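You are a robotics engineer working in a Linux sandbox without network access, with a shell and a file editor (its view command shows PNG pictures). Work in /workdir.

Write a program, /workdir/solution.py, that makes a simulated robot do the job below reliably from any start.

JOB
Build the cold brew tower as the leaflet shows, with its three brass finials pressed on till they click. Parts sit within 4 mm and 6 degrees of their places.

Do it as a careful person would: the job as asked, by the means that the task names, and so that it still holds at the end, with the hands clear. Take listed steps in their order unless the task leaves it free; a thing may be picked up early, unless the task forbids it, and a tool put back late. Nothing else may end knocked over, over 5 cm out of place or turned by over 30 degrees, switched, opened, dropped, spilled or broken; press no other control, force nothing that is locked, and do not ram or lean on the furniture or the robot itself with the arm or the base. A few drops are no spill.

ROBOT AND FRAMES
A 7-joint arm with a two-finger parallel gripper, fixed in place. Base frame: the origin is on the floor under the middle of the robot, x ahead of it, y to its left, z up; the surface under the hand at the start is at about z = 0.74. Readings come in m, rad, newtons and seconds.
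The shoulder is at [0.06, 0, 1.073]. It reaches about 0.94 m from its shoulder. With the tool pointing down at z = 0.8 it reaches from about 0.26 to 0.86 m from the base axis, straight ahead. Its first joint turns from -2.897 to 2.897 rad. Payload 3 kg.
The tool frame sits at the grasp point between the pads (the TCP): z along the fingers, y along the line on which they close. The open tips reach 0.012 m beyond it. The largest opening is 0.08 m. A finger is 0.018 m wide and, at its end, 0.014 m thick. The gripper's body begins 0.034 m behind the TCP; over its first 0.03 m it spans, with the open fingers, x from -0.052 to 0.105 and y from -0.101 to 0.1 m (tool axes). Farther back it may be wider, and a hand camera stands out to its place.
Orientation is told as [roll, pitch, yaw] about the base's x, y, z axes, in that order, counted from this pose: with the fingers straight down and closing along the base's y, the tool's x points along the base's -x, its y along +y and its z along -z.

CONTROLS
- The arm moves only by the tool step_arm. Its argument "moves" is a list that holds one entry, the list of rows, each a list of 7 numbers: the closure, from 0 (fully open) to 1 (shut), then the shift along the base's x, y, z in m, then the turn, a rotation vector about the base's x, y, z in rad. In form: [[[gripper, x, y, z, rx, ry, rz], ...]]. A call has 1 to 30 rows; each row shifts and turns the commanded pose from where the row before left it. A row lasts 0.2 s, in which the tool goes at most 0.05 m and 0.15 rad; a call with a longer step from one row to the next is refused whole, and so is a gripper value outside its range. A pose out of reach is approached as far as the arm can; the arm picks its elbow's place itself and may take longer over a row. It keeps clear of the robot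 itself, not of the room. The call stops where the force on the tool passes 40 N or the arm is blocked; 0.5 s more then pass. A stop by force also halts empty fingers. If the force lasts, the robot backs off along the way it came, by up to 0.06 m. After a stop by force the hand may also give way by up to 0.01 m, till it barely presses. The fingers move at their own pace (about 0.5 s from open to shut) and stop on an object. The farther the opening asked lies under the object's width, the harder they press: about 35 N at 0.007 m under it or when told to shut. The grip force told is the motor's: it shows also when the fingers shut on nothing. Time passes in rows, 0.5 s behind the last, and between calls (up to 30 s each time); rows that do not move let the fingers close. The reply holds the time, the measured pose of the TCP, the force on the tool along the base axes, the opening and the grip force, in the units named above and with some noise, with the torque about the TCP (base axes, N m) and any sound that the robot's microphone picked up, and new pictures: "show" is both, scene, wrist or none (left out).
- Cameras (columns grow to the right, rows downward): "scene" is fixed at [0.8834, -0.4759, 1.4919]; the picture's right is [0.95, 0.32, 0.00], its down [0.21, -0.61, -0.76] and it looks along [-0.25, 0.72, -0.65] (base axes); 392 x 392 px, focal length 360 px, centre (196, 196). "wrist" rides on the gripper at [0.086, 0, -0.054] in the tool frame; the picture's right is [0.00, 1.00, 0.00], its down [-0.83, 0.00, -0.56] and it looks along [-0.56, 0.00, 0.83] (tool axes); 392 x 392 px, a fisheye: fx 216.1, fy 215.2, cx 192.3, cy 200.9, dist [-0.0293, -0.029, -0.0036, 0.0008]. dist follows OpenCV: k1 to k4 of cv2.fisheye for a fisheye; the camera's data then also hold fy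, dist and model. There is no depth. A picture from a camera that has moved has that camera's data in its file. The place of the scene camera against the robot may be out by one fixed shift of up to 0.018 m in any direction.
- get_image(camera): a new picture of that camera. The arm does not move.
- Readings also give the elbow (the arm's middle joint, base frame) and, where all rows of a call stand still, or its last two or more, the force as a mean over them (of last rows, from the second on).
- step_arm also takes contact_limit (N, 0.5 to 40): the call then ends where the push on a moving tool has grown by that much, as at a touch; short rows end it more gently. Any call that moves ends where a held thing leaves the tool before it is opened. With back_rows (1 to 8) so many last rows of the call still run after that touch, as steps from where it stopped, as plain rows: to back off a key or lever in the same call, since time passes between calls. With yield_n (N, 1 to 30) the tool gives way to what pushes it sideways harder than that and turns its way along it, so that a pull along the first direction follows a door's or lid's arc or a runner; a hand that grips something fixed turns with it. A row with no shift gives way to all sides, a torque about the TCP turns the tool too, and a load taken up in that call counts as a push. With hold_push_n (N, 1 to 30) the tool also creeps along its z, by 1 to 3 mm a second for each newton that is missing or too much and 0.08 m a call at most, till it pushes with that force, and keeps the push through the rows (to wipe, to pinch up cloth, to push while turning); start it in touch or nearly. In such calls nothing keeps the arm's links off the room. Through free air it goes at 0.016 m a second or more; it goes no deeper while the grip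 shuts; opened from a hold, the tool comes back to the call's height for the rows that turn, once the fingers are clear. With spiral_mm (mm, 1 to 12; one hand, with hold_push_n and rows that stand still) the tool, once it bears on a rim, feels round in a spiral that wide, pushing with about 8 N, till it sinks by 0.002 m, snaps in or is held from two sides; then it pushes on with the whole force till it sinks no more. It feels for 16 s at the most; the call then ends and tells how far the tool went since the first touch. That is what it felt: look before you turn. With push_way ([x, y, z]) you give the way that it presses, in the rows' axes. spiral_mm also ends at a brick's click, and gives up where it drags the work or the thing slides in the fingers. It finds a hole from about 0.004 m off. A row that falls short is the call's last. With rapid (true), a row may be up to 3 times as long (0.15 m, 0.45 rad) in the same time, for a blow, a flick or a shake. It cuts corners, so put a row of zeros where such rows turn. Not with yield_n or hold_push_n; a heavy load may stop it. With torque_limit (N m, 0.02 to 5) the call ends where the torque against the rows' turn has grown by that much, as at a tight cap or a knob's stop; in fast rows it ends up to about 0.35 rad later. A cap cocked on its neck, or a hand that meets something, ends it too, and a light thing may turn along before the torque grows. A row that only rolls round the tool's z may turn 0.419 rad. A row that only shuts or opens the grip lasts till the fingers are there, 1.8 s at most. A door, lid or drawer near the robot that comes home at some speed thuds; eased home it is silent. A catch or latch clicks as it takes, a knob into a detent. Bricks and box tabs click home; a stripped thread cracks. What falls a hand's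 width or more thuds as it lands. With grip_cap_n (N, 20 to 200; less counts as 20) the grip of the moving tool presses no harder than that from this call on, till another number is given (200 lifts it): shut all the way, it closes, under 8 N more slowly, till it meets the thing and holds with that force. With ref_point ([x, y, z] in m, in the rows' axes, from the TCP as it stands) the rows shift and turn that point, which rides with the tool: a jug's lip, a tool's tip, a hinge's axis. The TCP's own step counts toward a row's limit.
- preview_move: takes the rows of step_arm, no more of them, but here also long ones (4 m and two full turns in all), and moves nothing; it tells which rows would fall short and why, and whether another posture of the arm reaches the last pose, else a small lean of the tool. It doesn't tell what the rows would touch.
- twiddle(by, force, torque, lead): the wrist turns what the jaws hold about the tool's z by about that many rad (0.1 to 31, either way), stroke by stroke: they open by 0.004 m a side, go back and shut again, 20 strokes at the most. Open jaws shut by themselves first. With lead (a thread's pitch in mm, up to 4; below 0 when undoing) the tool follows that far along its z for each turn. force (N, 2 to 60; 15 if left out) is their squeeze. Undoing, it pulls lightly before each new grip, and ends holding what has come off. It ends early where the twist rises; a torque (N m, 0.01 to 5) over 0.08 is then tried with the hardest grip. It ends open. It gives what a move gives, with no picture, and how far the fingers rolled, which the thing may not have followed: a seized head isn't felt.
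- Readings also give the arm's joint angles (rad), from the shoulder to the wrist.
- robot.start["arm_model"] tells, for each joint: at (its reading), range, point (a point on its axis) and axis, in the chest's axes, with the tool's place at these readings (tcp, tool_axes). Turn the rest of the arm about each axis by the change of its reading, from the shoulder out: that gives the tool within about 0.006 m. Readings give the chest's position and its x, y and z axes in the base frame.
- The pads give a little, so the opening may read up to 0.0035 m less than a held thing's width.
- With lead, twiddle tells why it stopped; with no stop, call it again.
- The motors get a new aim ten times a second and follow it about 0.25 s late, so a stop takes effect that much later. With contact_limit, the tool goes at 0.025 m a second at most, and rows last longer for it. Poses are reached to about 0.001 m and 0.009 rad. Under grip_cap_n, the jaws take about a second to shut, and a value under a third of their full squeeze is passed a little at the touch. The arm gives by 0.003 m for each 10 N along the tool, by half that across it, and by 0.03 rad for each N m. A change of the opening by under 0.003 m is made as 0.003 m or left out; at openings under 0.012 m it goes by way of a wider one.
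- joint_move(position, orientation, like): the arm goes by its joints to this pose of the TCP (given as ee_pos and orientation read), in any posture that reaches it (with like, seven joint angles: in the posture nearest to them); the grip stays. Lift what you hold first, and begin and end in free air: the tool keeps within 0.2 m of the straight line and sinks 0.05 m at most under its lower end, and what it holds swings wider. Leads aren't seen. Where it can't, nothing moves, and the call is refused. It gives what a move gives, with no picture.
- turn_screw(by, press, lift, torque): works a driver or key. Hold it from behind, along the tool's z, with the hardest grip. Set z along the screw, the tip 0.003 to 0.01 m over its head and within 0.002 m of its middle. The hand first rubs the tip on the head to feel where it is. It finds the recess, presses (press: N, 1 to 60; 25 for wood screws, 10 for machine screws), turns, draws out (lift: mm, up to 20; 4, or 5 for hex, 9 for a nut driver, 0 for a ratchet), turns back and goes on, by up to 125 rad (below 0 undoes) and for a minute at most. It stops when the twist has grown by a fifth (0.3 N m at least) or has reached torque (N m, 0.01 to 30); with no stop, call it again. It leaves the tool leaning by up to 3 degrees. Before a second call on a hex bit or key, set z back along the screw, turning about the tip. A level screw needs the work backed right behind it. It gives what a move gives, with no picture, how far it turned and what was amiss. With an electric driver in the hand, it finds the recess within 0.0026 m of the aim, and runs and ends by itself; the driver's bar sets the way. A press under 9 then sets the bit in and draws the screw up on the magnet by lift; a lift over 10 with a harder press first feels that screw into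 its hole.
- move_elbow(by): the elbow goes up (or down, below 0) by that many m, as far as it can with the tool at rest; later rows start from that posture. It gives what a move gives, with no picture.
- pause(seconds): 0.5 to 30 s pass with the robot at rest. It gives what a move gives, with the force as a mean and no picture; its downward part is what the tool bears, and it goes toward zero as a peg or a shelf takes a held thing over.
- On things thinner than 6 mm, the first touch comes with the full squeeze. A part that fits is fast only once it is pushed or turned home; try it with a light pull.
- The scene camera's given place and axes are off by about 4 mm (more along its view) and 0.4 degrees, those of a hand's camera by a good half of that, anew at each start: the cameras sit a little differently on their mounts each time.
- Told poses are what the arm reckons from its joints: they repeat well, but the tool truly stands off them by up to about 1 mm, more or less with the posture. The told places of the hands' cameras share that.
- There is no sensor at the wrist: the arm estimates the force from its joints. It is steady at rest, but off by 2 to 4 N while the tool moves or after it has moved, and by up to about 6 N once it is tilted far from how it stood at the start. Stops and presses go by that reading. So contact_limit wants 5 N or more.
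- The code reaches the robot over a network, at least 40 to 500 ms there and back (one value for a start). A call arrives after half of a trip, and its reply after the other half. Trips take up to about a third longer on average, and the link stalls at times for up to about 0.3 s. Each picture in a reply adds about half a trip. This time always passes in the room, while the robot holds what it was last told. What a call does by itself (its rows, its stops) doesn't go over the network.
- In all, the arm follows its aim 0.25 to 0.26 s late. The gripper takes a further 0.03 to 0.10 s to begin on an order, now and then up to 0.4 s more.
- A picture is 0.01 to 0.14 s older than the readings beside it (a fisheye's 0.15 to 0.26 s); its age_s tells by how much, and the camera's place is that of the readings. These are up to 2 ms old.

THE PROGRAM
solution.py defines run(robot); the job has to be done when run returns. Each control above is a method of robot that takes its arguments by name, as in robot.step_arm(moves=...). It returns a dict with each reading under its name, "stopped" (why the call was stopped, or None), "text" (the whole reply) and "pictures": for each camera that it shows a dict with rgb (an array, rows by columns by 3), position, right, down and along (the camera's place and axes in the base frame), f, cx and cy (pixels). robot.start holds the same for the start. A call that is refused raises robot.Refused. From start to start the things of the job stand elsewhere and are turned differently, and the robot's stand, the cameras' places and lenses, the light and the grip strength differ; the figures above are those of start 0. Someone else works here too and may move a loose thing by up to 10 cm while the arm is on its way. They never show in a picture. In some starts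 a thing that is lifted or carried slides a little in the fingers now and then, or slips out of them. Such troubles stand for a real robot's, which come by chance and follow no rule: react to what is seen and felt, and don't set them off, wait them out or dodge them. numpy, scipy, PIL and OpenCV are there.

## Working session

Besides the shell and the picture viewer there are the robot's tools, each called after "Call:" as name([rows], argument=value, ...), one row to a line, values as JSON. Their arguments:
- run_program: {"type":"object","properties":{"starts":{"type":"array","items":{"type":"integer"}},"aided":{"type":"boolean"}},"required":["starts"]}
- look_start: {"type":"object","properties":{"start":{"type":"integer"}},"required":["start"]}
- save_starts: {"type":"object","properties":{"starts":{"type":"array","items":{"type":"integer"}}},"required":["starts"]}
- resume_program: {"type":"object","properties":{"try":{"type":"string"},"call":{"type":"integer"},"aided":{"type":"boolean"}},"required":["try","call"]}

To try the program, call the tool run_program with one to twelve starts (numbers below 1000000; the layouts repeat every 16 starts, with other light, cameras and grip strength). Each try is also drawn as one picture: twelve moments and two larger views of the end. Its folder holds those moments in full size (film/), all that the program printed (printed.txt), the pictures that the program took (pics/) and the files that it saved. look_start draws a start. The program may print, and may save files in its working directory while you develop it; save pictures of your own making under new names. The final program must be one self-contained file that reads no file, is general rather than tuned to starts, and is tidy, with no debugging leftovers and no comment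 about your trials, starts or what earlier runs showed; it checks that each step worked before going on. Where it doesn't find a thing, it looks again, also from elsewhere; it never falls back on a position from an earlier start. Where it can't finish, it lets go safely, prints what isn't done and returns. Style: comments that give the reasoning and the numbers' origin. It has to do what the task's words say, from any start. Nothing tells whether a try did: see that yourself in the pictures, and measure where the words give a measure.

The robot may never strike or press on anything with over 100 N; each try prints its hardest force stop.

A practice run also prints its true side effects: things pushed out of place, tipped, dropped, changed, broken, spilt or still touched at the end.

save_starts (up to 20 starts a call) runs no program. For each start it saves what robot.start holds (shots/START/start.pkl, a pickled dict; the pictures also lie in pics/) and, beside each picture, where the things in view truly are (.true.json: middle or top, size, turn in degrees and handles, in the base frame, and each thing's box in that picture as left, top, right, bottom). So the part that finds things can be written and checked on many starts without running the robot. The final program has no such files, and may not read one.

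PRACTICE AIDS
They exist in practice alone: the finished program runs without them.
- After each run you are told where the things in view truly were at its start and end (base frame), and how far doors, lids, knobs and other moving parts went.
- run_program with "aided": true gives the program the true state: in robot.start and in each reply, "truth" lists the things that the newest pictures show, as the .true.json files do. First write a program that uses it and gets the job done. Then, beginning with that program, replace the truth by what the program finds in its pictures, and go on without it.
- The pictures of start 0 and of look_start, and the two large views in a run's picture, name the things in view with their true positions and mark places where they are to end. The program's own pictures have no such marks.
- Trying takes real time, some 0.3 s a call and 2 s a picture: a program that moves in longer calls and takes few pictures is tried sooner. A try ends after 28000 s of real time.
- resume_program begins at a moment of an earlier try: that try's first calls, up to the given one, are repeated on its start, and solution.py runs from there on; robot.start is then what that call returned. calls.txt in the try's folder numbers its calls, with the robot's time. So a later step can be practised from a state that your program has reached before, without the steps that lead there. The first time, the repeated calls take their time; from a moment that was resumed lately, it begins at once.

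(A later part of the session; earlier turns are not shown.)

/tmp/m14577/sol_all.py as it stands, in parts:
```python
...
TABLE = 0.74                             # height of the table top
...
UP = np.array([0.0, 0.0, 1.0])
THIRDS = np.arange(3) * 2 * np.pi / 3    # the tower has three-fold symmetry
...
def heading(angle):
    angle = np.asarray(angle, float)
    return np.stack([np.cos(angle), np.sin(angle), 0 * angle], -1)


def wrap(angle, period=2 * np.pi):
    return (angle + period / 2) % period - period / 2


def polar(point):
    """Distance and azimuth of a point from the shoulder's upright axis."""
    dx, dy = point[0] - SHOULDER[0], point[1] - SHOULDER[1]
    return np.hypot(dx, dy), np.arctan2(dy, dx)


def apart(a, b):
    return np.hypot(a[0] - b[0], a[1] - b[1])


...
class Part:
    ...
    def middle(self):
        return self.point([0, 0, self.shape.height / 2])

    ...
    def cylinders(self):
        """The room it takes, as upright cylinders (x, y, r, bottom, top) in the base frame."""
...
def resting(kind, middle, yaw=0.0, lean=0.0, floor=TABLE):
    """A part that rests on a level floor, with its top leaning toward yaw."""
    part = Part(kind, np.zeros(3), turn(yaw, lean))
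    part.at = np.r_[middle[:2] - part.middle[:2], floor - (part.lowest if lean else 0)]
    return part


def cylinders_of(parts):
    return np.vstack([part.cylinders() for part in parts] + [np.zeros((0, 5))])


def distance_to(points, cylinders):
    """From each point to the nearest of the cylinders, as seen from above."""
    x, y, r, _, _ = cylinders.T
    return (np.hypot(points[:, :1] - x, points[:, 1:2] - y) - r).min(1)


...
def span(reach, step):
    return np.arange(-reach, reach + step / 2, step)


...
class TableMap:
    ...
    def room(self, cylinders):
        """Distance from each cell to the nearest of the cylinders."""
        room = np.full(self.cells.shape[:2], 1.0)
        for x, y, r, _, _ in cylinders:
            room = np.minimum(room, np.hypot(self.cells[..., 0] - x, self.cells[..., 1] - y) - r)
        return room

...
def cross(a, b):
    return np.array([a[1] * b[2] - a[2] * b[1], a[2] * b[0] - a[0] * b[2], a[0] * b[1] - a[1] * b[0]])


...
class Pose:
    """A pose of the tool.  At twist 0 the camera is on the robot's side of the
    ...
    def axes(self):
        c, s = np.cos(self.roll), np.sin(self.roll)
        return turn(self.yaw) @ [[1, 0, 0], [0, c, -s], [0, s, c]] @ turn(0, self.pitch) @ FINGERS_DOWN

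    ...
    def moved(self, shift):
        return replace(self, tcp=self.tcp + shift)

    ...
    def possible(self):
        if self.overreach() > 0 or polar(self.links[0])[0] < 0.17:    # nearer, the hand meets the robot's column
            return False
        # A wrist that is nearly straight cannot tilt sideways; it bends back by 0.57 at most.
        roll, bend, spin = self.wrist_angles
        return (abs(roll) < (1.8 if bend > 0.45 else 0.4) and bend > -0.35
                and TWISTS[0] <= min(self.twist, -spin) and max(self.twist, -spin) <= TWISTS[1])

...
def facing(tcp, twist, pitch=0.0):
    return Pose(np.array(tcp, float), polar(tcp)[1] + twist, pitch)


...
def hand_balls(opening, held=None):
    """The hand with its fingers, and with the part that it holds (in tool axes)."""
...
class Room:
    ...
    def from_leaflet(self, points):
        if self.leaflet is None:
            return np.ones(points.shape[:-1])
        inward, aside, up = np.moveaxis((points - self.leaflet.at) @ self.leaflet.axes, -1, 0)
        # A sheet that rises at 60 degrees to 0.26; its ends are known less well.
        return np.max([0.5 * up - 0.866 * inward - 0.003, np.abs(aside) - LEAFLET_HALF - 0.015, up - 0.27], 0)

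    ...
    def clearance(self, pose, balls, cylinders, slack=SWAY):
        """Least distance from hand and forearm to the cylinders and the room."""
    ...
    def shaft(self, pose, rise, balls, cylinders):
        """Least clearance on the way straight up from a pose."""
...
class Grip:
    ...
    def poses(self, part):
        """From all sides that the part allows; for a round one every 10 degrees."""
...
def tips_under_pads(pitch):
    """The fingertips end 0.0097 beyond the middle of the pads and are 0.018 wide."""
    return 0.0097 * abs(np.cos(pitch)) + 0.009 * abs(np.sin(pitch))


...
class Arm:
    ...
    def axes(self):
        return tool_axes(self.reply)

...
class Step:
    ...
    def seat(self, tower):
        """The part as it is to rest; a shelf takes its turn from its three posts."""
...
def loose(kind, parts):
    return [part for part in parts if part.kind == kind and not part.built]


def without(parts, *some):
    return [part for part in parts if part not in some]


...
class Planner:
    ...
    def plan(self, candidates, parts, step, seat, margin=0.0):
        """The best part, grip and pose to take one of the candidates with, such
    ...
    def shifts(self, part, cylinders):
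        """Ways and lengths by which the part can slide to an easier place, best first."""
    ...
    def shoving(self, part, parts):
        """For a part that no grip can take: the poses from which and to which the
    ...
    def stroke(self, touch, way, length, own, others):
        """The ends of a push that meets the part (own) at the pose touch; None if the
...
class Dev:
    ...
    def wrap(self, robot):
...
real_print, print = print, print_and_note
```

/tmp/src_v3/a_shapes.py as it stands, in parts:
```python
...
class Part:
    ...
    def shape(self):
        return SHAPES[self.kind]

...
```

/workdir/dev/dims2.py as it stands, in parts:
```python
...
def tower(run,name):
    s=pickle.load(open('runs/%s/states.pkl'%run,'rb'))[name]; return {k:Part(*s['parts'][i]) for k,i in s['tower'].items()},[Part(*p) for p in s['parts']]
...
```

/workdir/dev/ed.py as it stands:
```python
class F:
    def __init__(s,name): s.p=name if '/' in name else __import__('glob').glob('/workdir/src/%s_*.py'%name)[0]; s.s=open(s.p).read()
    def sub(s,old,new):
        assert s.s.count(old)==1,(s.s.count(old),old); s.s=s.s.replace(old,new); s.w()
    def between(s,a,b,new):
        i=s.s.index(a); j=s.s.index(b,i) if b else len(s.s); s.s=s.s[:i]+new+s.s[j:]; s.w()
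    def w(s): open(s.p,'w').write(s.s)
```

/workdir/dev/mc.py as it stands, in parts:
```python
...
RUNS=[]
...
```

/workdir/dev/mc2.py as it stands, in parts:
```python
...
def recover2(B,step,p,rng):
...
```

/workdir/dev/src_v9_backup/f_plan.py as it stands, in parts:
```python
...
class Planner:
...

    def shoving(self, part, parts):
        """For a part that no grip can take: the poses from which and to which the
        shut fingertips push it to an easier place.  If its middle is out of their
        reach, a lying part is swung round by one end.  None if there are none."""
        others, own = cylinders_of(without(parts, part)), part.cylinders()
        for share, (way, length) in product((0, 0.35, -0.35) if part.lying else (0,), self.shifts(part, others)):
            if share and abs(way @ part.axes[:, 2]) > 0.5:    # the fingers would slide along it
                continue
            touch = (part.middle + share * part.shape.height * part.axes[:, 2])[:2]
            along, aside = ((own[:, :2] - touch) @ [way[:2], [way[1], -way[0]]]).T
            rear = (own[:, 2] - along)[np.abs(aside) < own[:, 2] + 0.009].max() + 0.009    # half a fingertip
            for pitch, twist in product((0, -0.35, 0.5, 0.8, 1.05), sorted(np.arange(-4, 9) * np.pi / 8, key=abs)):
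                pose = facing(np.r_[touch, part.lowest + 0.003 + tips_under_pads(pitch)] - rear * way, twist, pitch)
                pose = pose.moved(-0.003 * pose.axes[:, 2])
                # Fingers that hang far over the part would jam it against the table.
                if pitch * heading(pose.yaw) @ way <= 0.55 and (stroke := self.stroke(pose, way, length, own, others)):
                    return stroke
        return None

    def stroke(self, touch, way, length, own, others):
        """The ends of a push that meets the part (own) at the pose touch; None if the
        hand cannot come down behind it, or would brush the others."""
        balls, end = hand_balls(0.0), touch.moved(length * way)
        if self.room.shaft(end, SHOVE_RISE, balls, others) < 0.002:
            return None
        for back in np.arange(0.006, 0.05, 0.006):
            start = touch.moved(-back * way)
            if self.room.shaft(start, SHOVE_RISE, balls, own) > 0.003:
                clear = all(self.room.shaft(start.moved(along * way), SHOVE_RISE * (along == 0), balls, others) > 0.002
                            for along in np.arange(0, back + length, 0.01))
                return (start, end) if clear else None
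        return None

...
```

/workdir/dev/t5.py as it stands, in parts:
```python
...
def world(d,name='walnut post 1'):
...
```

```bash
cd /workdir/dev && cat t5.py | head -30; cat > t71.py <<'E'
from mc import *
B=world('/workdir/runs/045_start241','finial 3'); step=[s for s in B.steps if s.name=='finial 3'][0]
p=loose('finial',B.parts)[0]; n=resting('finial',np.array([.563,.391,0]),-2.9,np.pi/2); p.at,p.axes,p.racked=n.at,n.axes,False
print([(q.kind,np.round(q.at,3)) for q in B.parts if not q.built])
base=B.tower['base']; print('polar',polar(p.middle),'dbase',apart(p.middle,base.at),'base',base.at)
others=cylinders_of(without(B.parts,p))
sh=B.planner.shifts(p,others); print([(round(float(np.degrees(np.arctan2(w[1],w[0])))),l) for w,l in sh])
t=time.time(); print(B.planner.shoving(p,B.parts),time.time()-t)
print('only tower',B.planner.shoving(p,[q for q in B.parts if q.built]+[p]))
own=p.cylinders()
for way,length in sh[:40]:
    if length!=.03 and length!=.06: continue
    touch=p.middle[:2]; along,aside=((own[:,:2]-touch)@[way[:2],[way[1],-way[0]]]).T
    rear=(own[:,2]-along)[np.abs(aside)<own[:,2]+.009].max()+.009; best=[]
    for pitch,twist in product((0,-.35,-.6,.3,.5,.8,1.05),np.arange(-8,18)*np.pi/16):
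        pose=facing(np.r_[touch,p.lowest+.003+tips_under_pads(pitch)]-rear*way,twist,pitch); pose=pose.moved(-.003*pose.axes[:,2])
        if pose.possible():
            st=pose.moved(-.006*way)
            best.append((round(B.room.shaft(st,.08,hand_balls(0),others),4),round(B.room.clearance(st,hand_balls(0),others),4),pitch,round(twist,2)))
    print(round(float(np.degrees(np.arctan2(way[1],way[0])))),length,sorted(best)[::-1][:2], max(best,key=lambda b:b[1]))
E
OMP_NUM_THREADS=1 python3 t71.py 2>&1 | sed 's/np.float64//g' | cut -c1-400
```

```text
"""t5.py a b : dry-run the planner and the routes on saved layouts"""
from ld import *
import time
class FakeRobot: Refused=KeyError; start={'opening':.08,'ee_pos':[.15,.48,1.07],'orientation':[0,0,0]}
LEAF={4:(.824,.353,.66),5:(.714,.467,.90),6:(.917,.325,.91),14:(.849,.431,.71),15:(.846,.329,.67)}
def world(d,name='walnut post 1'):
    B=Builder(FakeRobot); B.room=Room.__new__(Room); B.room.caution=0
    if os.path.exists(d+'/world.pkl'):
        P,c,i,l=pickle.load(open(d+'/world.pkl','rb')); B.parts=[Part(*p) for p in P]
        B.room.cells=c.astype(float); B.room.inland=i; B.room.leaflet=Part('leaflet',*l)
    else:
        S.RESUME=(d.split('/')[-1],name); DEV.restore(B)
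    for p in B.parts: p.racked=bool(not p.built and p.at[2]>TABLE+.003 and not p.lying)
    if (k:=int(d.split('start')[1])%16) in LEAF: B.room.leaflet=resting('leaflet',np.array([*LEAF[k][:2],0]),LEAF[k][2])
    B.tower=B.tower or {'base':B.parts[0]}; B.parts[0].built=True; B.planner=Planner(B.room,B.steps); return B
WORLDS=[d for d in sorted(glob.glob('/workdir/runs/029_start*')) if d[-2:]!='49']+['/workdir/runs/'+x for x in ('031_start65','026_start44','026_start45','025_start62','025_start63')]
if __name__=='__main__':
  for d in WORLDS[int(sys.argv[1]):int(sys.argv[2])]:
    B=world(d); P=B.planner; t0=time.time(); out=[]
    for _ in range(10):
        c=P.clearing(B.parts,B.tower,B.parked)
        if c is None: break
        p,st=c; spot=st.place; _,g,pose=P.plan([p],B.parts,st,spot); out.append('PARK %s r%.2f p%.0f ->r%.2f'%(p.kind,polar(p.at)[0],np.degrees(g.pitch),polar(spot.at)[0])); B.parts.remove(p); B.parts.append(spot); B.parked.append(spot)
    t1=time.time()
    for st in B.steps:
        seat=st.seat(B.tower); pl=P.plan(loose(st.kind,B.parts),B.parts,st,seat)
        if pl is None: out.append('NONE '+st.name); p=loose(st.kind,B.parts)[0]
        else:
            p,g,pose=pl; c=B.room.shaft(pose,lift_for(p),hand_balls(g.opening),cylinders_of(B.besides(p)))
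            if abs(g.pitch)>.2 or c<.008 or g.arm: out.append('%s r%.2f p%.0f t%.1f c%.0f%s'%(st.name,polar(p.at)[0],np.degrees(g.pitch),pose.twist,c*1e3,' A' if g.arm else ''))
[('rack', array([0.44 , 0.628, 0.74 ])), ('needle', array([0.518, 0.644, 0.746])), ('finial', array([0.575, 0.394, 0.75 ])), ('water glass', array([0.286, 0.506, 0.74 ])), ('blue lid', array([0.407, 0.487, 0.74 ]))]
polar ((0.6370949693726987), (0.6607678384611685)) dbase 0.10542449086175221 base [0.547 0.287 0.74 ]
[(105, 0.1), (90, 0.1), (120, 0.1), (135, 0.1), (150, 0.1), (75, 0.1), (165, 0.1), (180, 0.1), (60, 0.1), (90, 0.06), (105, 0.06), (75, 0.06), (120, 0.06), (60, 0.06), (-15, 0.1), (45, 0.1), (135, 0.06), (45, 0.06), (150, 0.06), (0, 0.1), (30, 0.1), (30, 0.06), (15, 0.1), (165, 0.06), (15, 0.06), (180, 0.06), (0, 0.06), (90, 0.03), (105, 0.03), (75, 0.03), (120, 0.03), (60, 0.03), (135, 0.03), (45
None 9.732855319976807
only tower None
90 0.06 [((-0.0101), (-0.0101), 0.8, (0.79)), ((-0.0107), (-0.0107), 0.8, (0.59))] ((-0.0101), (-0.0101), 0.8, (0.79))
105 0.06 [((-0.0101), (-0.0101), 0.8, (0.79)), ((-0.0101), (-0.0101), 0.8, (0.59))] ((-0.0101), (-0.0101), 0.8, (0.59))
75 0.06 [((-0.0108), (-0.0108), 0.8, (2.16)), ((-0.0108), (-0.0108), 0.8, (1.96))] ((-0.0108), (-0.0108), 0.8, (0.39))
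120 0.06 [((-0.0101), (-0.0101), 0.8, (0.79)), ((-0.0101), (-0.0101), 0.8, (0.59))] ((-0.0101), (-0.0101), 0.8, (0.59))
60 0.06 [((-0.0106), (-0.0106), 0.5, (0.79)), ((-0.0107), (-0.0107), 0.8, (0.98))] ((-0.0106), (-0.0106), 0.5, (0.79))
135 0.06 [((-0.0096), (-0.0096), 0.8, (0.79)), ((-0.0099), (-0.0099), -0.6, (3.34))] ((-0.0096), (-0.0096), 0.8, (0.79))
45 0.06 [((-0.0101), (-0.0101), 0.8, (1.18)), ((-0.0101), (-0.0101), 0.8, (0.98))] ((-0.0101), (-0.0101), 0.8, (0.79))
150 0.06 [((-0.0068), (-0.0068), 0.8, (1.96)), ((-0.0081), (-0.0081), -0.6, (3.34))] ((-0.0068), (-0.0068), 0.8, (1.96))
30 0.06 [((-0.0094), (-0.0094), 0.8, (1.18)), ((-0.0094), (-0.0094), 0.8, (0.98))] ((-0.0094), (-0.0094), 0.8, (0.98))
165 0.06 [((0.0), (0.0), 0.8, (1.77)), ((-0.0018), (-0.0018), 0.8, (1.57))] ((0.0), (0.0), 0.8, (1.77))
15 0.06 [((-0.0063), (-0.0063), 1.05, (0.98)), ((-0.0064), (-0.0064), 0.5, (0.98))] ((-0.0063), (-0.0063), 1.05, (0.98))
180 0.06 [((0.0065), (0.0065), 0.8, (1.18)), ((0.0064), (0.0064), 0.8, (1.37))] ((0.0052), (0.0072), 0.8, (0.98))
0 0.06 [((-0.0007), (-0.0007), 0.5, (0.79)), ((-0.0012), (-0.0012), 0.8, (0.79))] ((-0.0021), (0.001), 0.8, (0.98))
90 0.03 [((-0.0101), (-0.0101), 0.8, (0.79)), ((-0.0107), (-0.0107), 0.8, (0.59))] ((-0.0101), (-0.0101), 0.8, (0.79))
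105 0.03 [((-0.0101), (-0.0101), 0.8, (0.79)), ((-0.0101), (-0.0101), 0.8, (0.59))] ((-0.0101), (-0.0101), 0.8, (0.59))
75 0.03 [((-0.0108), (-0.0108), 0.8, (2.16)), ((-0.0108), (-0.0108), 0.8, (1.96))] ((-0.0108), (-0.0108), 0.8, (0.39))
120 0.03 [((-0.0101), (-0.0101), 0.8, (0.79)), ((-0.0101), (-0.0101), 0.8, (0.59))] ((-0.0101), (-0.0101), 0.8, (0.59))
60 0.03 [((-0.0106), (-0.0106), 0.5, (0.79)), ((-0.0107), (-0.0107), 0.8, (0.98))] ((-0.0106), (-0.0106), 0.5, (0.79))
135 0.03 [((-0.0096), (-0.0096), 0.8, (0.79)), ((-0.0099), (-0.0099), -0.6, (3.34))] ((-0.0096), (-0.0096), 0.8, (0.79))
45 0.03 [((-0.0101), (-0.0101), 0.8, (1.18)), ((-0.0101), (-0.0101), 0.8, (0.98))] ((-0.0101), (-0.0101), 0.8, (0.79))
-15 0.06 [((0.004), (0.004), 0.8, (0.59)), ((0.0037), (0.0064), 0.8, (0.79))] ((0.0037), (0.0064), 0.8, (0.79))
150 0.03 [((-0.0068), (-0.0068), 0.8, (1.96)), ((-0.0081), (-0.0081), -0.6, (3.34))] ((-0.0068), (-0.0068), 0.8, (1.96))
30 0.03 [((-0.0094), (-0.0094), 0.8, (1.18)), ((-0.0094), (-0.0094), 0.8, (0.98))] ((-0.0094), (-0.0094), 0.8, (0.98))
165 0.03 [((0.0), (0.0), 0.8, (1.77)), ((-0.0018), (-0.0018), 0.8, (1.57))] ((0.0), (0.0), 0.8, (1.77))
15 0.03 [((-0.0063), (-0.0063), 1.05, (0.98)), ((-0.0064), (-0.0064), 0.5, (0.98))] ((-0.0063), (-0.0063), 1.05, (0.98))
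180 0.03 [((0.0065), (0.0065), 0.8, (1.18)), ((0.0064), (0.0064), 0.8, (1.37))] ((0.0052), (0.0072), 0.8, (0.98))
```

```bash
cd /workdir && python3 - <<'E'
import pickle, numpy as np
mount,log=pickle.load(open("runs/045_start238/log.pkl","rb"))
for e in log:
    if e[0]=="call" and 663<e[1]["clock"]<694: print(round(e[1]["clock"]),np.round(e[1]["ee_pos"],4),np.round(e[1]["orientation"],2),e[1]["ft_force"],e[1]["wrist_torque"],(e[1]["stopped"] or "")[:60],e[2])
E
awk '$1>=663 && $1<=693' runs/045_start238/notes.txt | cut -c1-150; ls runs/045_start238/pics | tail -5
```

```text
669 [0.4651 0.6172 0.9751] [ 0.   -0.01 -0.73] [0.7, -2.1, -3.8] [0.4, 0.18, -0.05]  {}
671 [0.4651 0.617  0.8764] [ 0.    0.   -0.73] [-0.2, -0.9, -3.9] [0.38, -0.06, -0.09]  {}
676 [0.4018 0.6749 0.8165] [ 0.    0.   -0.73] [1.8, 0.1, -0.8] [0.01, 0.18, 0.03]  {}
678 [0.402  0.6753 0.7878] [ 0.    0.   -0.73] [-0.7, -1.4, -1.5] [0.2, -0.05, -0.03] stopped in row 8: the force on the tool changed by as much a {'contact_limit': 6.0}
679 [0.4017 0.6753 0.7877] [ 0.    0.   -0.74] [-1.3, -1.3, -1.6] [0.15, -0.08, -0.02] stopped in row 2: the force on the tool changed by as much a {'contact_limit': 6.0}
681 [0.4019 0.6749 0.8173] [ 0.   -0.   -0.74] [0.0, -0.5, -3.9] [0.01, 0.07, -0.01]  {}
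685 [0.4652 0.6177 0.8772] [ 0.    0.   -0.74] [-1.9, 0.5, -2.7] [0.07, -0.17, -0.05]  {}
690 [0.4012 0.6753 0.8173] [ 0.   -0.   -0.74] [1.7, 0.2, -4.1] [0.14, 0.2, 0.06]  {}
692 [0.4013 0.6749 0.788 ] [ 0.   -0.   -0.74] [-0.4, -1.9, -1.2] [0.26, -0.03, 0.05] stopped in row 8: the force on the tool changed by as much a {'contact_limit': 6.0}
693 [0.4016 0.6756 0.7879] [ 0.   -0.   -0.74] [0.5, -0.5, -0.4] [0.13, 0.08, -0.01] stopped in row 2: the force on the tool changed by as much a {'contact_limit': 6.0}
  663   placed walnut post   sup 0.58 d [-0.2  0.4  0.2] [-1.  0. -0.]
  663   free   walnut post   sup 0.59 d [-0.4  0.1  0.1] [-3.  3.  0.]
  663 === walnut post 3 (call 198)
  663 plan walnut post r 0.74 twist -1.84 pitch 1.57 lower 0.05
  671   locate walnut post   sup 0.52 d [-0.1  0.  -0.1] [ 0. -0. -5.]
  671   locate shelf         sup 0.92 d [-1.5  0.5 -0.3] [  0.   0. -11.]
  676   locate walnut post   sup 0.54 d [0.1 0.2 0.1] [-0.  0.  4.]
  676   locate shelf         sup 0.88 d [-1.5  0.1  0. ] [  0.   0. -14.]
  679 plan walnut post r 0.74 twist -1.84 pitch 1.57 lower 0.05
  685   locate walnut post   sup 0.52 d [ 0.  -0.2 -0.1] [-0. -0. -1.]
  685   locate shelf         sup 0.91 d [-1.3  0.3 -0.2] [  0.   0. -10.]
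  690   locate walnut post   sup 0.54 d [-0.1  0.3  0.1] [-0. -0.  4.]
  690   locate shelf         sup 0.89 d [-1.6  0.1 -0.1] [  0.   0. -13.]
  693 plan walnut post r 0.74 twist -1.84 pitch 1.57 lower 0.05
281_wrist.png
282_wrist.json
282_wrist.png
288_wrist.json
288_wrist.png
```

```bash
cd /workdir/dev && (OMP_NUM_THREADS=1 timeout 560 python3 mc2.py 0 3 'finial 3' '(.0,.08)' > /tmp/a0.txt 2>&1 & OMP_NUM_THREADS=1 timeout 560 python3 mc2.py 1 3 'finial 3' '(.0,.08)' > /tmp/a1.txt 2>&1; wait); cat /tmp/a0.txt /tmp/a1.txt | cut -c1-4 | sort | uniq -c; grep -h FAIL /tmp/a[01].txt | cut -c1-170
```

```text
      6 FAIL
     42 OK  
FAIL 029_start48 finial 3 2 r 0.49 dbase 0.11 rel 0.9 t 20 ['NOSHOVE 9s']
FAIL 029_start56 finial 3 2 r 0.57 dbase 0.11 rel 0.1 t 16 ['NOSHOVE 7s']
FAIL 032_start76 finial 3 0 r 0.66 dbase 0.12 rel 3.0 t 38 ['shove 0.07 p0.8 5s', 'NOSHOVE 5s']
FAIL 029_start49 finial 3 1 r 0.63 dbase 0.11 rel -2.3 t 22 ['NOSHOVE 11s']
FAIL 029_start53 finial 3 0 r 0.48 dbase 0.11 rel 3.1 t 23 ['NOSHOVE 11s']
FAIL 029_start53 finial 3 1 r 0.48 dbase 0.10 rel 0.1 t 20 ['NOSHOVE 9s']
```

```bash
cd /workdir/dev && cat > mc4.py <<'E'
"""mc4.py half n 'step;step' : parts that have rolled up against the base"""
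from mc2 import *
def case4(d,name,i):
    B=world(d,name); step=[s for s in B.steps if s.name==name][0]
    rng=np.random.default_rng([int(d.split('start')[1]),len(name),i,9]); base=B.tower['base']
    pl=B.planner.plan(loose(step.kind,B.parts),B.parts,step,step.seat(B.tower)); p=pl[0] if pl else loose(step.kind,B.parts)[0]
    az0=np.arctan2(*(p.at-base.at)[1::-1])
    while True:
        az=az0+rng.normal(0,.7); at=base.at+heading(az)*rng.uniform(.09,.15)
        n=resting(p.kind,at,az+np.pi/2+rng.normal(0,.5)+np.pi*rng.integers(2),rng.choice(p.shape.lies) if p.shape.lies else 0)
        a,b=n.cylinders(),cylinders_of(without(B.parts,p))
        gap=(np.hypot(a[:,None,0]-b[:,0],a[:,None,1]-b[:,1])-a[:,None,2]-b[:,2])[:,b[:,3]<TABLE+.05]
        if 0<gap.min()<.012 and B.room.from_leaflet(n.middle[None])[0]>.03: break
    p.at,p.axes,p.racked=n.at,n.axes,False
    return B,step,p,rng,gap.min(),az
if __name__=='__main__':
    half,n,names=int(sys.argv[1]),int(sys.argv[2]),sys.argv[3].split(';')
    only=open('/tmp/only.txt').read() if len(sys.argv)>4 else None
    for d in RUNS[half:16:2]:
        for name in names:
            for i in range(n):
                if only and '%s %s %d'%(d[-11:],name,i) not in only: continue
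                B,step,p,rng,gap,az=case4(d,name,i); t=time.time(); base=B.tower['base']
                desc='r %.2f gap %.3f az %.1f post %.1f'%(polar(p.middle)[0],gap,wrap(az-polar(base.at)[1]),wrap(az-base.yaw,THIRDS[1]))
                ok,out=recover2(B,step,p,rng)
                print('OK  ' if ok else 'FAIL',d[-11:],name,i,desc,'t %.0f'%(time.time()-t),out,flush=True)
E
cat > r4.sh <<'E'
for h in 0 1; do OMP_NUM_THREADS=1 timeout 570 python3 mc4.py $h "$1" "$2" $3 > /tmp/b$h.txt 2>&1 & done; wait
cat /tmp/b[01].txt | cut -c1-4 | sort | uniq -c; grep -h FAIL /tmp/b[01].txt | cut -c1-150
E
sh r4.sh 2 'finial 3'; grep -h FAIL /tmp/b[01].txt > /tmp/only.txt
```

```text
     25 FAIL
      7 OK  
FAIL 029_start48 finial 3 1 r 0.48 gap 0.007 az 3.0 post 0.7 t 18 ['NOSHOVE 8s']
FAIL 029_start50 finial 3 0 r 0.49 gap 0.009 az -2.2 post -0.2 t 17 ['NOSHOVE 8s']
FAIL 029_start50 finial 3 1 r 0.54 gap 0.005 az -1.7 post 0.4 t 13 ['NOSHOVE 6s']
FAIL 029_start52 finial 3 0 r 0.45 gap 0.004 az 2.8 post 0.1 t 18 ['NOSHOVE 8s']
FAIL 029_start52 finial 3 1 r 0.49 gap 0.008 az -2.3 post -0.9 t 23 ['NOSHOVE 11s']
FAIL 029_start54 finial 3 1 r 0.51 gap 0.006 az -2.4 post -0.4 t 16 ['NOSHOVE 6s']
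FAIL 029_start56 finial 3 1 r 0.57 gap 0.006 az 2.7 post 0.8 t 23 ['NOSHOVE 11s']
FAIL 029_start58 finial 3 0 r 0.52 gap 0.000 az 2.0 post -0.3 t 22 ['NOSHOVE 11s']
FAIL 029_start58 finial 3 1 r 0.46 gap 0.005 az -3.0 post 1.0 t 22 ['NOSHOVE 11s']
FAIL 032_start76 finial 3 1 r 0.62 gap 0.001 az 1.0 post 0.9 t 23 ['NOSHOVE 11s']
FAIL 032_start78 finial 3 0 r 0.61 gap 0.008 az -1.2 post 0.8 t 39 ['shove 0.04 p0.8 4s', 'NOSHOVE 7s']
FAIL 032_start78 finial 3 1 r 0.59 gap 0.001 az -1.4 post 0.6 t 16 ['NOSHOVE 8s']
FAIL 029_start49 finial 3 0 r 0.63 gap 0.008 az 1.0 post 0.2 t 21 ['NOSHOVE 10s']
FAIL 029_start49 finial 3 1 r 0.54 gap 0.000 az 1.9 post -0.9 t 23 ['NOSHOVE 11s']
FAIL 029_start51 finial 3 0 r 0.61 gap 0.006 az -2.2 post 0.2 t 18 ['NOSHOVE 9s']
FAIL 029_start53 finial 3 0 r 0.45 gap 0.001 az 2.6 post 0.7 t 19 ['NOSHOVE 9s']
FAIL 029_start53 finial 3 1 r 0.43 gap 0.010 az -2.8 post -0.5 t 19 ['NOSHOVE 9s']
FAIL 029_start55 finial 3 1 r 0.62 gap 0.007 az -1.1 post 0.8 t 28 ['shove 0.07 p0.8 2s', 'shove 0.05 p0.8 2s', 'NOSHOVE 1s']
FAIL 029_start57 finial 3 1 r 0.62 gap 0.007 az -2.0 post -0.2 t 20 ['NOSHOVE 9s']
FAIL 032_start75 finial 3 0 r 0.57 gap 0.000 az -1.8 post 0.1 t 15 ['NOSHOVE 7s']
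FAIL 032_start75 finial 3 1 r 0.48 gap 0.009 az -2.9 post 1.0 t 19 ['NOSHOVE 9s']
FAIL 032_start77 finial 3 0 r 0.64 gap 0.009 az 0.0 post -0.3 t 12 ['NOSHOVE 5s']
FAIL 032_start77 finial 3 1 r 0.54 gap 0.003 az 1.6 post -0.8 t 27 ['NOSHOVE 13s']
FAIL 032_start79 finial 3 0 r 0.58 gap 0.002 az 1.1 post -1.0 t 25 ['NOSHOVE 12s']
FAIL 032_start79 finial 3 1 r 0.63 gap 0.012 az -0.5 post -0.5 t 16 ['NOSHOVE 8s']
```

```bash
cd /workdir/dev && python3 - <<'E'
from ed import F
f=F('f')
f.between('''    def shoving(self, part, parts):''','''    def stroke(self''','''    def shoving(self, part, parts):
        """For a part that no grip can take: the poses from which and to which the
        shut fingertips push it to an easier place.  If its middle is out of their
        reach, they push with their edge, or swing a lying rod round by one end.
        None if there are no such poses."""
        others, own = cylinders_of(without(parts, part)), part.cylinders()
        beside = others[(others[:, 3] < part.lowest + 0.01) & (others[:, 4] > part.lowest + 0.003)]
        for side, (way, length) in product((0, 1, -1), self.shifts(part, others)):
            across = cross(way, UP)
            crosswise = part.lying and abs(way @ part.axes[:, 2]) < 0.5    # else the fingers would slide along it
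            touch = part.middle + side * max(0.35 * part.shape.height * crosswise, 0.007) * across
            along, aside = ((own[:, :2] - touch[:2]) @ np.c_[way[:2], across[:2]]).T
            rear = (own[:, 2] - along)[np.abs(aside) < own[:, 2] + 0.009].max() + 0.009    # half a fingertip
            if distance_to(touch + (span(0.006, 0.006)[:, None] - rear) * way, beside).min(initial=1) < 0.012:
                continue
            for pitch, twist in product((0, -0.35, 0.5, 0.8, 1.05), sorted(np.arange(-4, 9) * np.pi / 8, key=abs)):
                pose = facing(np.r_[touch[:2], part.lowest + 0.003 + tips_under_pads(pitch)] - rear * way, twist, pitch)
                pose = pose.moved(-0.003 * pose.axes[:, 2])
                # Fingers that hang far over the part would jam it against the table.
                if pitch * heading(pose.yaw) @ way <= 0.55 and (stroke := self.stroke(pose, way, length, own, others)):
                    return stroke
        return None

''')
E
grep -n "def span" -A4 ../src/*.py; sh r4.sh 2 'finial 3' only
```

```text
../src/b_view.py:214:def span(reach, step):
../src/b_view.py-215-    return np.arange(-reach, reach + step / 2, step)
../src/b_view.py-216-
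../src/b_view.py-217-
../src/b_view.py-218-def calibrate(views, base, others, mount, doubt):
     13 FAIL
     12 OK  
FAIL 029_start50 finial 3 0 r 0.49 gap 0.009 az -2.2 post -0.2 t 31 ['shove 0.04 p0.8 4s', 'NOSHOVE 3s']
FAIL 029_start54 finial 3 1 r 0.51 gap 0.006 az -2.4 post -0.4 t 6 ['NOSHOVE 2s']
FAIL 029_start58 finial 3 0 r 0.52 gap 0.000 az 2.0 post -0.3 t 5 ['NOSHOVE 2s']
FAIL 032_start76 finial 3 1 r 0.62 gap 0.001 az 1.0 post 0.9 t 3 ['NOSHOVE 1s']
FAIL 032_start78 finial 3 0 r 0.61 gap 0.008 az -1.2 post 0.8 t 23 ['shove 0.04 p0.8 1s', 'shove 0.07 p0.8 0s', 'shove 0.08 p0.8 2s', 'shove 0.12 p0.8
FAIL 032_start78 finial 3 1 r 0.59 gap 0.001 az -1.4 post 0.6 t 10 ['shove 0.04 p0.8 2s', 'NOSHOVE 0s']
FAIL 029_start51 finial 3 0 r 0.61 gap 0.006 az -2.2 post 0.2 t 7 ['NOSHOVE 3s']
FAIL 029_start53 finial 3 0 r 0.45 gap 0.001 az 2.6 post 0.7 t 4 ['NOSHOVE 1s']
FAIL 029_start53 finial 3 1 r 0.43 gap 0.010 az -2.8 post -0.5 t 10 ['NOSHOVE 4s']
FAIL 029_start55 finial 3 1 r 0.62 gap 0.007 az -1.1 post 0.8 t 26 ['shove 0.07 p0.8 0s', 'shove 0.05 p0.8 3s', 'NOSHOVE 5s']
FAIL 029_start57 finial 3 1 r 0.62 gap 0.007 az -2.0 post -0.2 t 29 ['shove 0.04 p0.8 5s', 'NOSHOVE 2s']
FAIL 032_start75 finial 3 0 r 0.57 gap 0.000 az -1.8 post 0.1 t 6 ['NOSHOVE 2s']
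FAIL 032_start77 finial 3 0 r 0.64 gap 0.009 az 0.0 post -0.3 t 7 ['NOSHOVE 3s']
```

```bash
cd /workdir/dev && grep -h FAIL /tmp/b[01].txt > /tmp/only2.txt; cat > t72.py <<'E'
from mc4 import *
half=int(sys.argv[1])
for line in open('/tmp/only2.txt').read().splitlines()[half::2]:
    w=line.split(); d='/workdir/runs/'+w[1]; B,step,p,rng,gap,az=case4(d,'finial 3',int(w[4]))
    others=cylinders_of(without(B.parts,p)); own=p.cylinders(); balls=hand_balls(0); res=[]
    for sgn in (1,-1):
      for dw in (0,.13,.26):
        way=heading(az+sgn*(np.pi/2-dw))
        for off in (0.004,.008,.011):
            touch=p.middle+off*heading(az); rear=.012+.009
            for pitch,rel in product((0,-.2,-.35,-.5,.3,.5,.65,.8,1.05),np.arange(16)*np.pi/8):
                pose=Pose(np.r_[touch[:2],p.lowest+.003+tips_under_pads(pitch)]-rear*way,az+rel,pitch); pose=pose.moved(-.003*pose.axes[:,2])
                if not pose.possible(): continue
                c=B.room.clearance(pose.moved(-.006*way),balls,others)
                if c<.001: continue
                c=min(c,*(B.room.clearance(pose.moved(a*way),balls,others) for a in (.01,.025,.04,.06)))
                if c<.001: continue
                sh=min(B.room.shaft(pose.moved(-.006*way),.08,balls,others),B.room.shaft(pose.moved(.06*way),.08,balls,others))
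                res.append((round(min(c,sh),4),round(c,4),sgn,dw,off,pitch,round(rel,1)))
    print(line[:62]); print('    ',sorted(res)[::-1][:2],'\n     noshaft',sorted(res,key=lambda r:-r[1])[:1],flush=True)
E
for h in 0 1; do OMP_NUM_THREADS=1 python3 t72.py $h > /tmp/c$h.txt 2>&1 & done; wait; cat /tmp/c[01].txt | sed 's/np.float[0-9]*//g; s/(\(-\?[0-9.]*\))/\1/g'
```

```text
FAIL 029_start50 finial 3 0 r 0.49 gap 0.009 az -2.2 post -0.2
     [(0.0029, 0.0029, 1, 0.26, 0.011, 0.8, 0.4), (0.0024, 0.0024, 1, 0.13, 0.011, 0.8, 0.4)] 
     noshaft [(0.0029, 0.0029, 1, 0.26, 0.011, 0.8, 0.4)]
FAIL 029_start58 finial 3 0 r 0.52 gap 0.000 az 2.0 post -0.3 
     [(0.0016, 0.0016, -1, 0, 0.011, 0.8, 5.1), (0.0012, 0.0016, -1, 0.13, 0.011, 0.8, 5.1)] 
     noshaft [(0.0016, 0.0016, -1, 0, 0.011, 0.8, 5.1)]
FAIL 032_start78 finial 3 0 r 0.61 gap 0.008 az -1.2 post 0.8 
     [(0.0137, 0.0137, 1, 0, 0.011, 0.8, 0.0), (0.0137, 0.0137, -1, 0, 0.011, 0.8, 0.0)] 
     noshaft [(0.0137, 0.0137, 1, 0, 0.011, 0.8, 0.0)]
FAIL 029_start51 finial 3 0 r 0.61 gap 0.006 az -2.2 post 0.2 
     [] 
     noshaft []
FAIL 029_start53 finial 3 1 r 0.43 gap 0.010 az -2.8 post -0.5
     [(-0.001, 0.0019, -1, 0.13, 0.008, -0.2, 2.7), (-0.001, 0.0013, -1, 0, 0.004, -0.2, 2.7)] 
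     noshaft [(-1.0, 0.0142, 1, 0.26, 0.011, -0.2, 2.7)]
FAIL 029_start57 finial 3 1 r 0.62 gap 0.007 az -2.0 post -0.2
     [(0.0028, 0.0028, 1, 0.26, 0.011, 0.8, 0.4), (-0.0021, 0.0018, 1, 0, 0.011, 0.8, 0.8)] 
     noshaft [(0.0028, 0.0028, 1, 0.26, 0.011, 0.8, 0.4)]
FAIL 032_start77 finial 3 0 r 0.64 gap 0.009 az 0.0 post -0.3 
     [] 
     noshaft []
FAIL 029_start54 finial 3 1 r 0.51 gap 0.006 az -2.4 post -0.4
     [] 
     noshaft []
FAIL 032_start76 finial 3 1 r 0.62 gap 0.001 az 1.0 post 0.9 t
     [(0.0083, 0.0083, 1, 0, 0.011, 0.8, 0.0), (0.0083, 0.0083, -1, 0, 0.011, 0.8, 0.0)] 
     noshaft [(0.0083, 0.0083, 1, 0, 0.011, 0.8, 0.0)]
FAIL 032_start78 finial 3 1 r 0.59 gap 0.001 az -1.4 post 0.6 
     [(0.0059, 0.0059, -1, 0.13, 0.011, 0.8, 0.0), (0.0039, 0.0041, 1, 0, 0.011, 0.8, 5.9)] 
     noshaft [(0.0014, 0.0068, 1, 0, 0.011, 0.8, 0.0)]
FAIL 029_start53 finial 3 0 r 0.45 gap 0.001 az 2.6 post 0.7 t
     [(-1.0, 0.0061, -1, 0.13, 0.011, -0.2, 3.5), (-1.0, 0.0055, -1, 0, 0.011, -0.2, 3.5)] 
     noshaft [(-1.0, 0.0061, -1, 0.13, 0.011, -0.2, 3.5)]
FAIL 029_start55 finial 3 1 r 0.62 gap 0.007 az -1.1 post 0.8 
     [(0.0161, 0.0161, 1, 0.13, 0.011, 0.65, 5.9), (0.0158, 0.0158, 1, 0, 0.011, 0.65, 5.9)] 
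     noshaft [(0.0161, 0.0161, 1, 0.13, 0.011, 0.65, 5.9)]
FAIL 032_start75 finial 3 0 r 0.57 gap 0.000 az -1.8 post 0.1 
     [] 
     noshaft []
```

```bash
cd /workdir && ls && ls dev | head -100 && wc -l src/*.py
```

```text
dev
pics
runs
shots
solution.py
src
start0
v
base.py
build.py
calall.py
col.py
crop.py
devlog.py
dims.py
dims2.py
e1.py
e61.py
e62.py
e63.py
e64.py
e65.py
e_.py
ed.py
eps.pkl
eps.py
eps_old.pkl
fits.py
fk.py
geo.py
ld.py
lint.py
m134.pkl
mc.py
mc2.py
mc3.py
mc4.py
mont.py
null.py
orth.py
pecks.py
r30.sh
r4.sh
rp.py
solution_v8b_final.py
src_v4_backup
src_v4b_backup
src_v5_backup
src_v6_backup
src_v7b_backup
src_v8a_backup
src_v8b_backup
src_v9_backup
stats.py
t1.py
t10.py
t10s.py
t11.py
t12.py
t13.py
t14.py
t15.py
t16.py
t17.py
t18.py
t19.py
t2.py
t20.py
t21.py
t22.py
t23.py
t24.py
t3.py
t30.py
t31.py
t4.py
t40.py
t41.py
t42.py
t43.py
t44.py
t45.py
t46.py
t47.py
t48.py
t5.py
t6.py
t60.py
t61.py
t62.py
t63.py
t64.py
t7.py
t70.py
t71.py
t72.py
t8.py
t9.py
topview.py
   310 src/a_shapes.py
   246 src/b_view.py
   324 src/c_map.py
   352 src/d_room.py
    94 src/e_arm.py
   300 src/f_plan.py
   323 src/g_bench.py
   445 src/h_job.py
  2394 total
```

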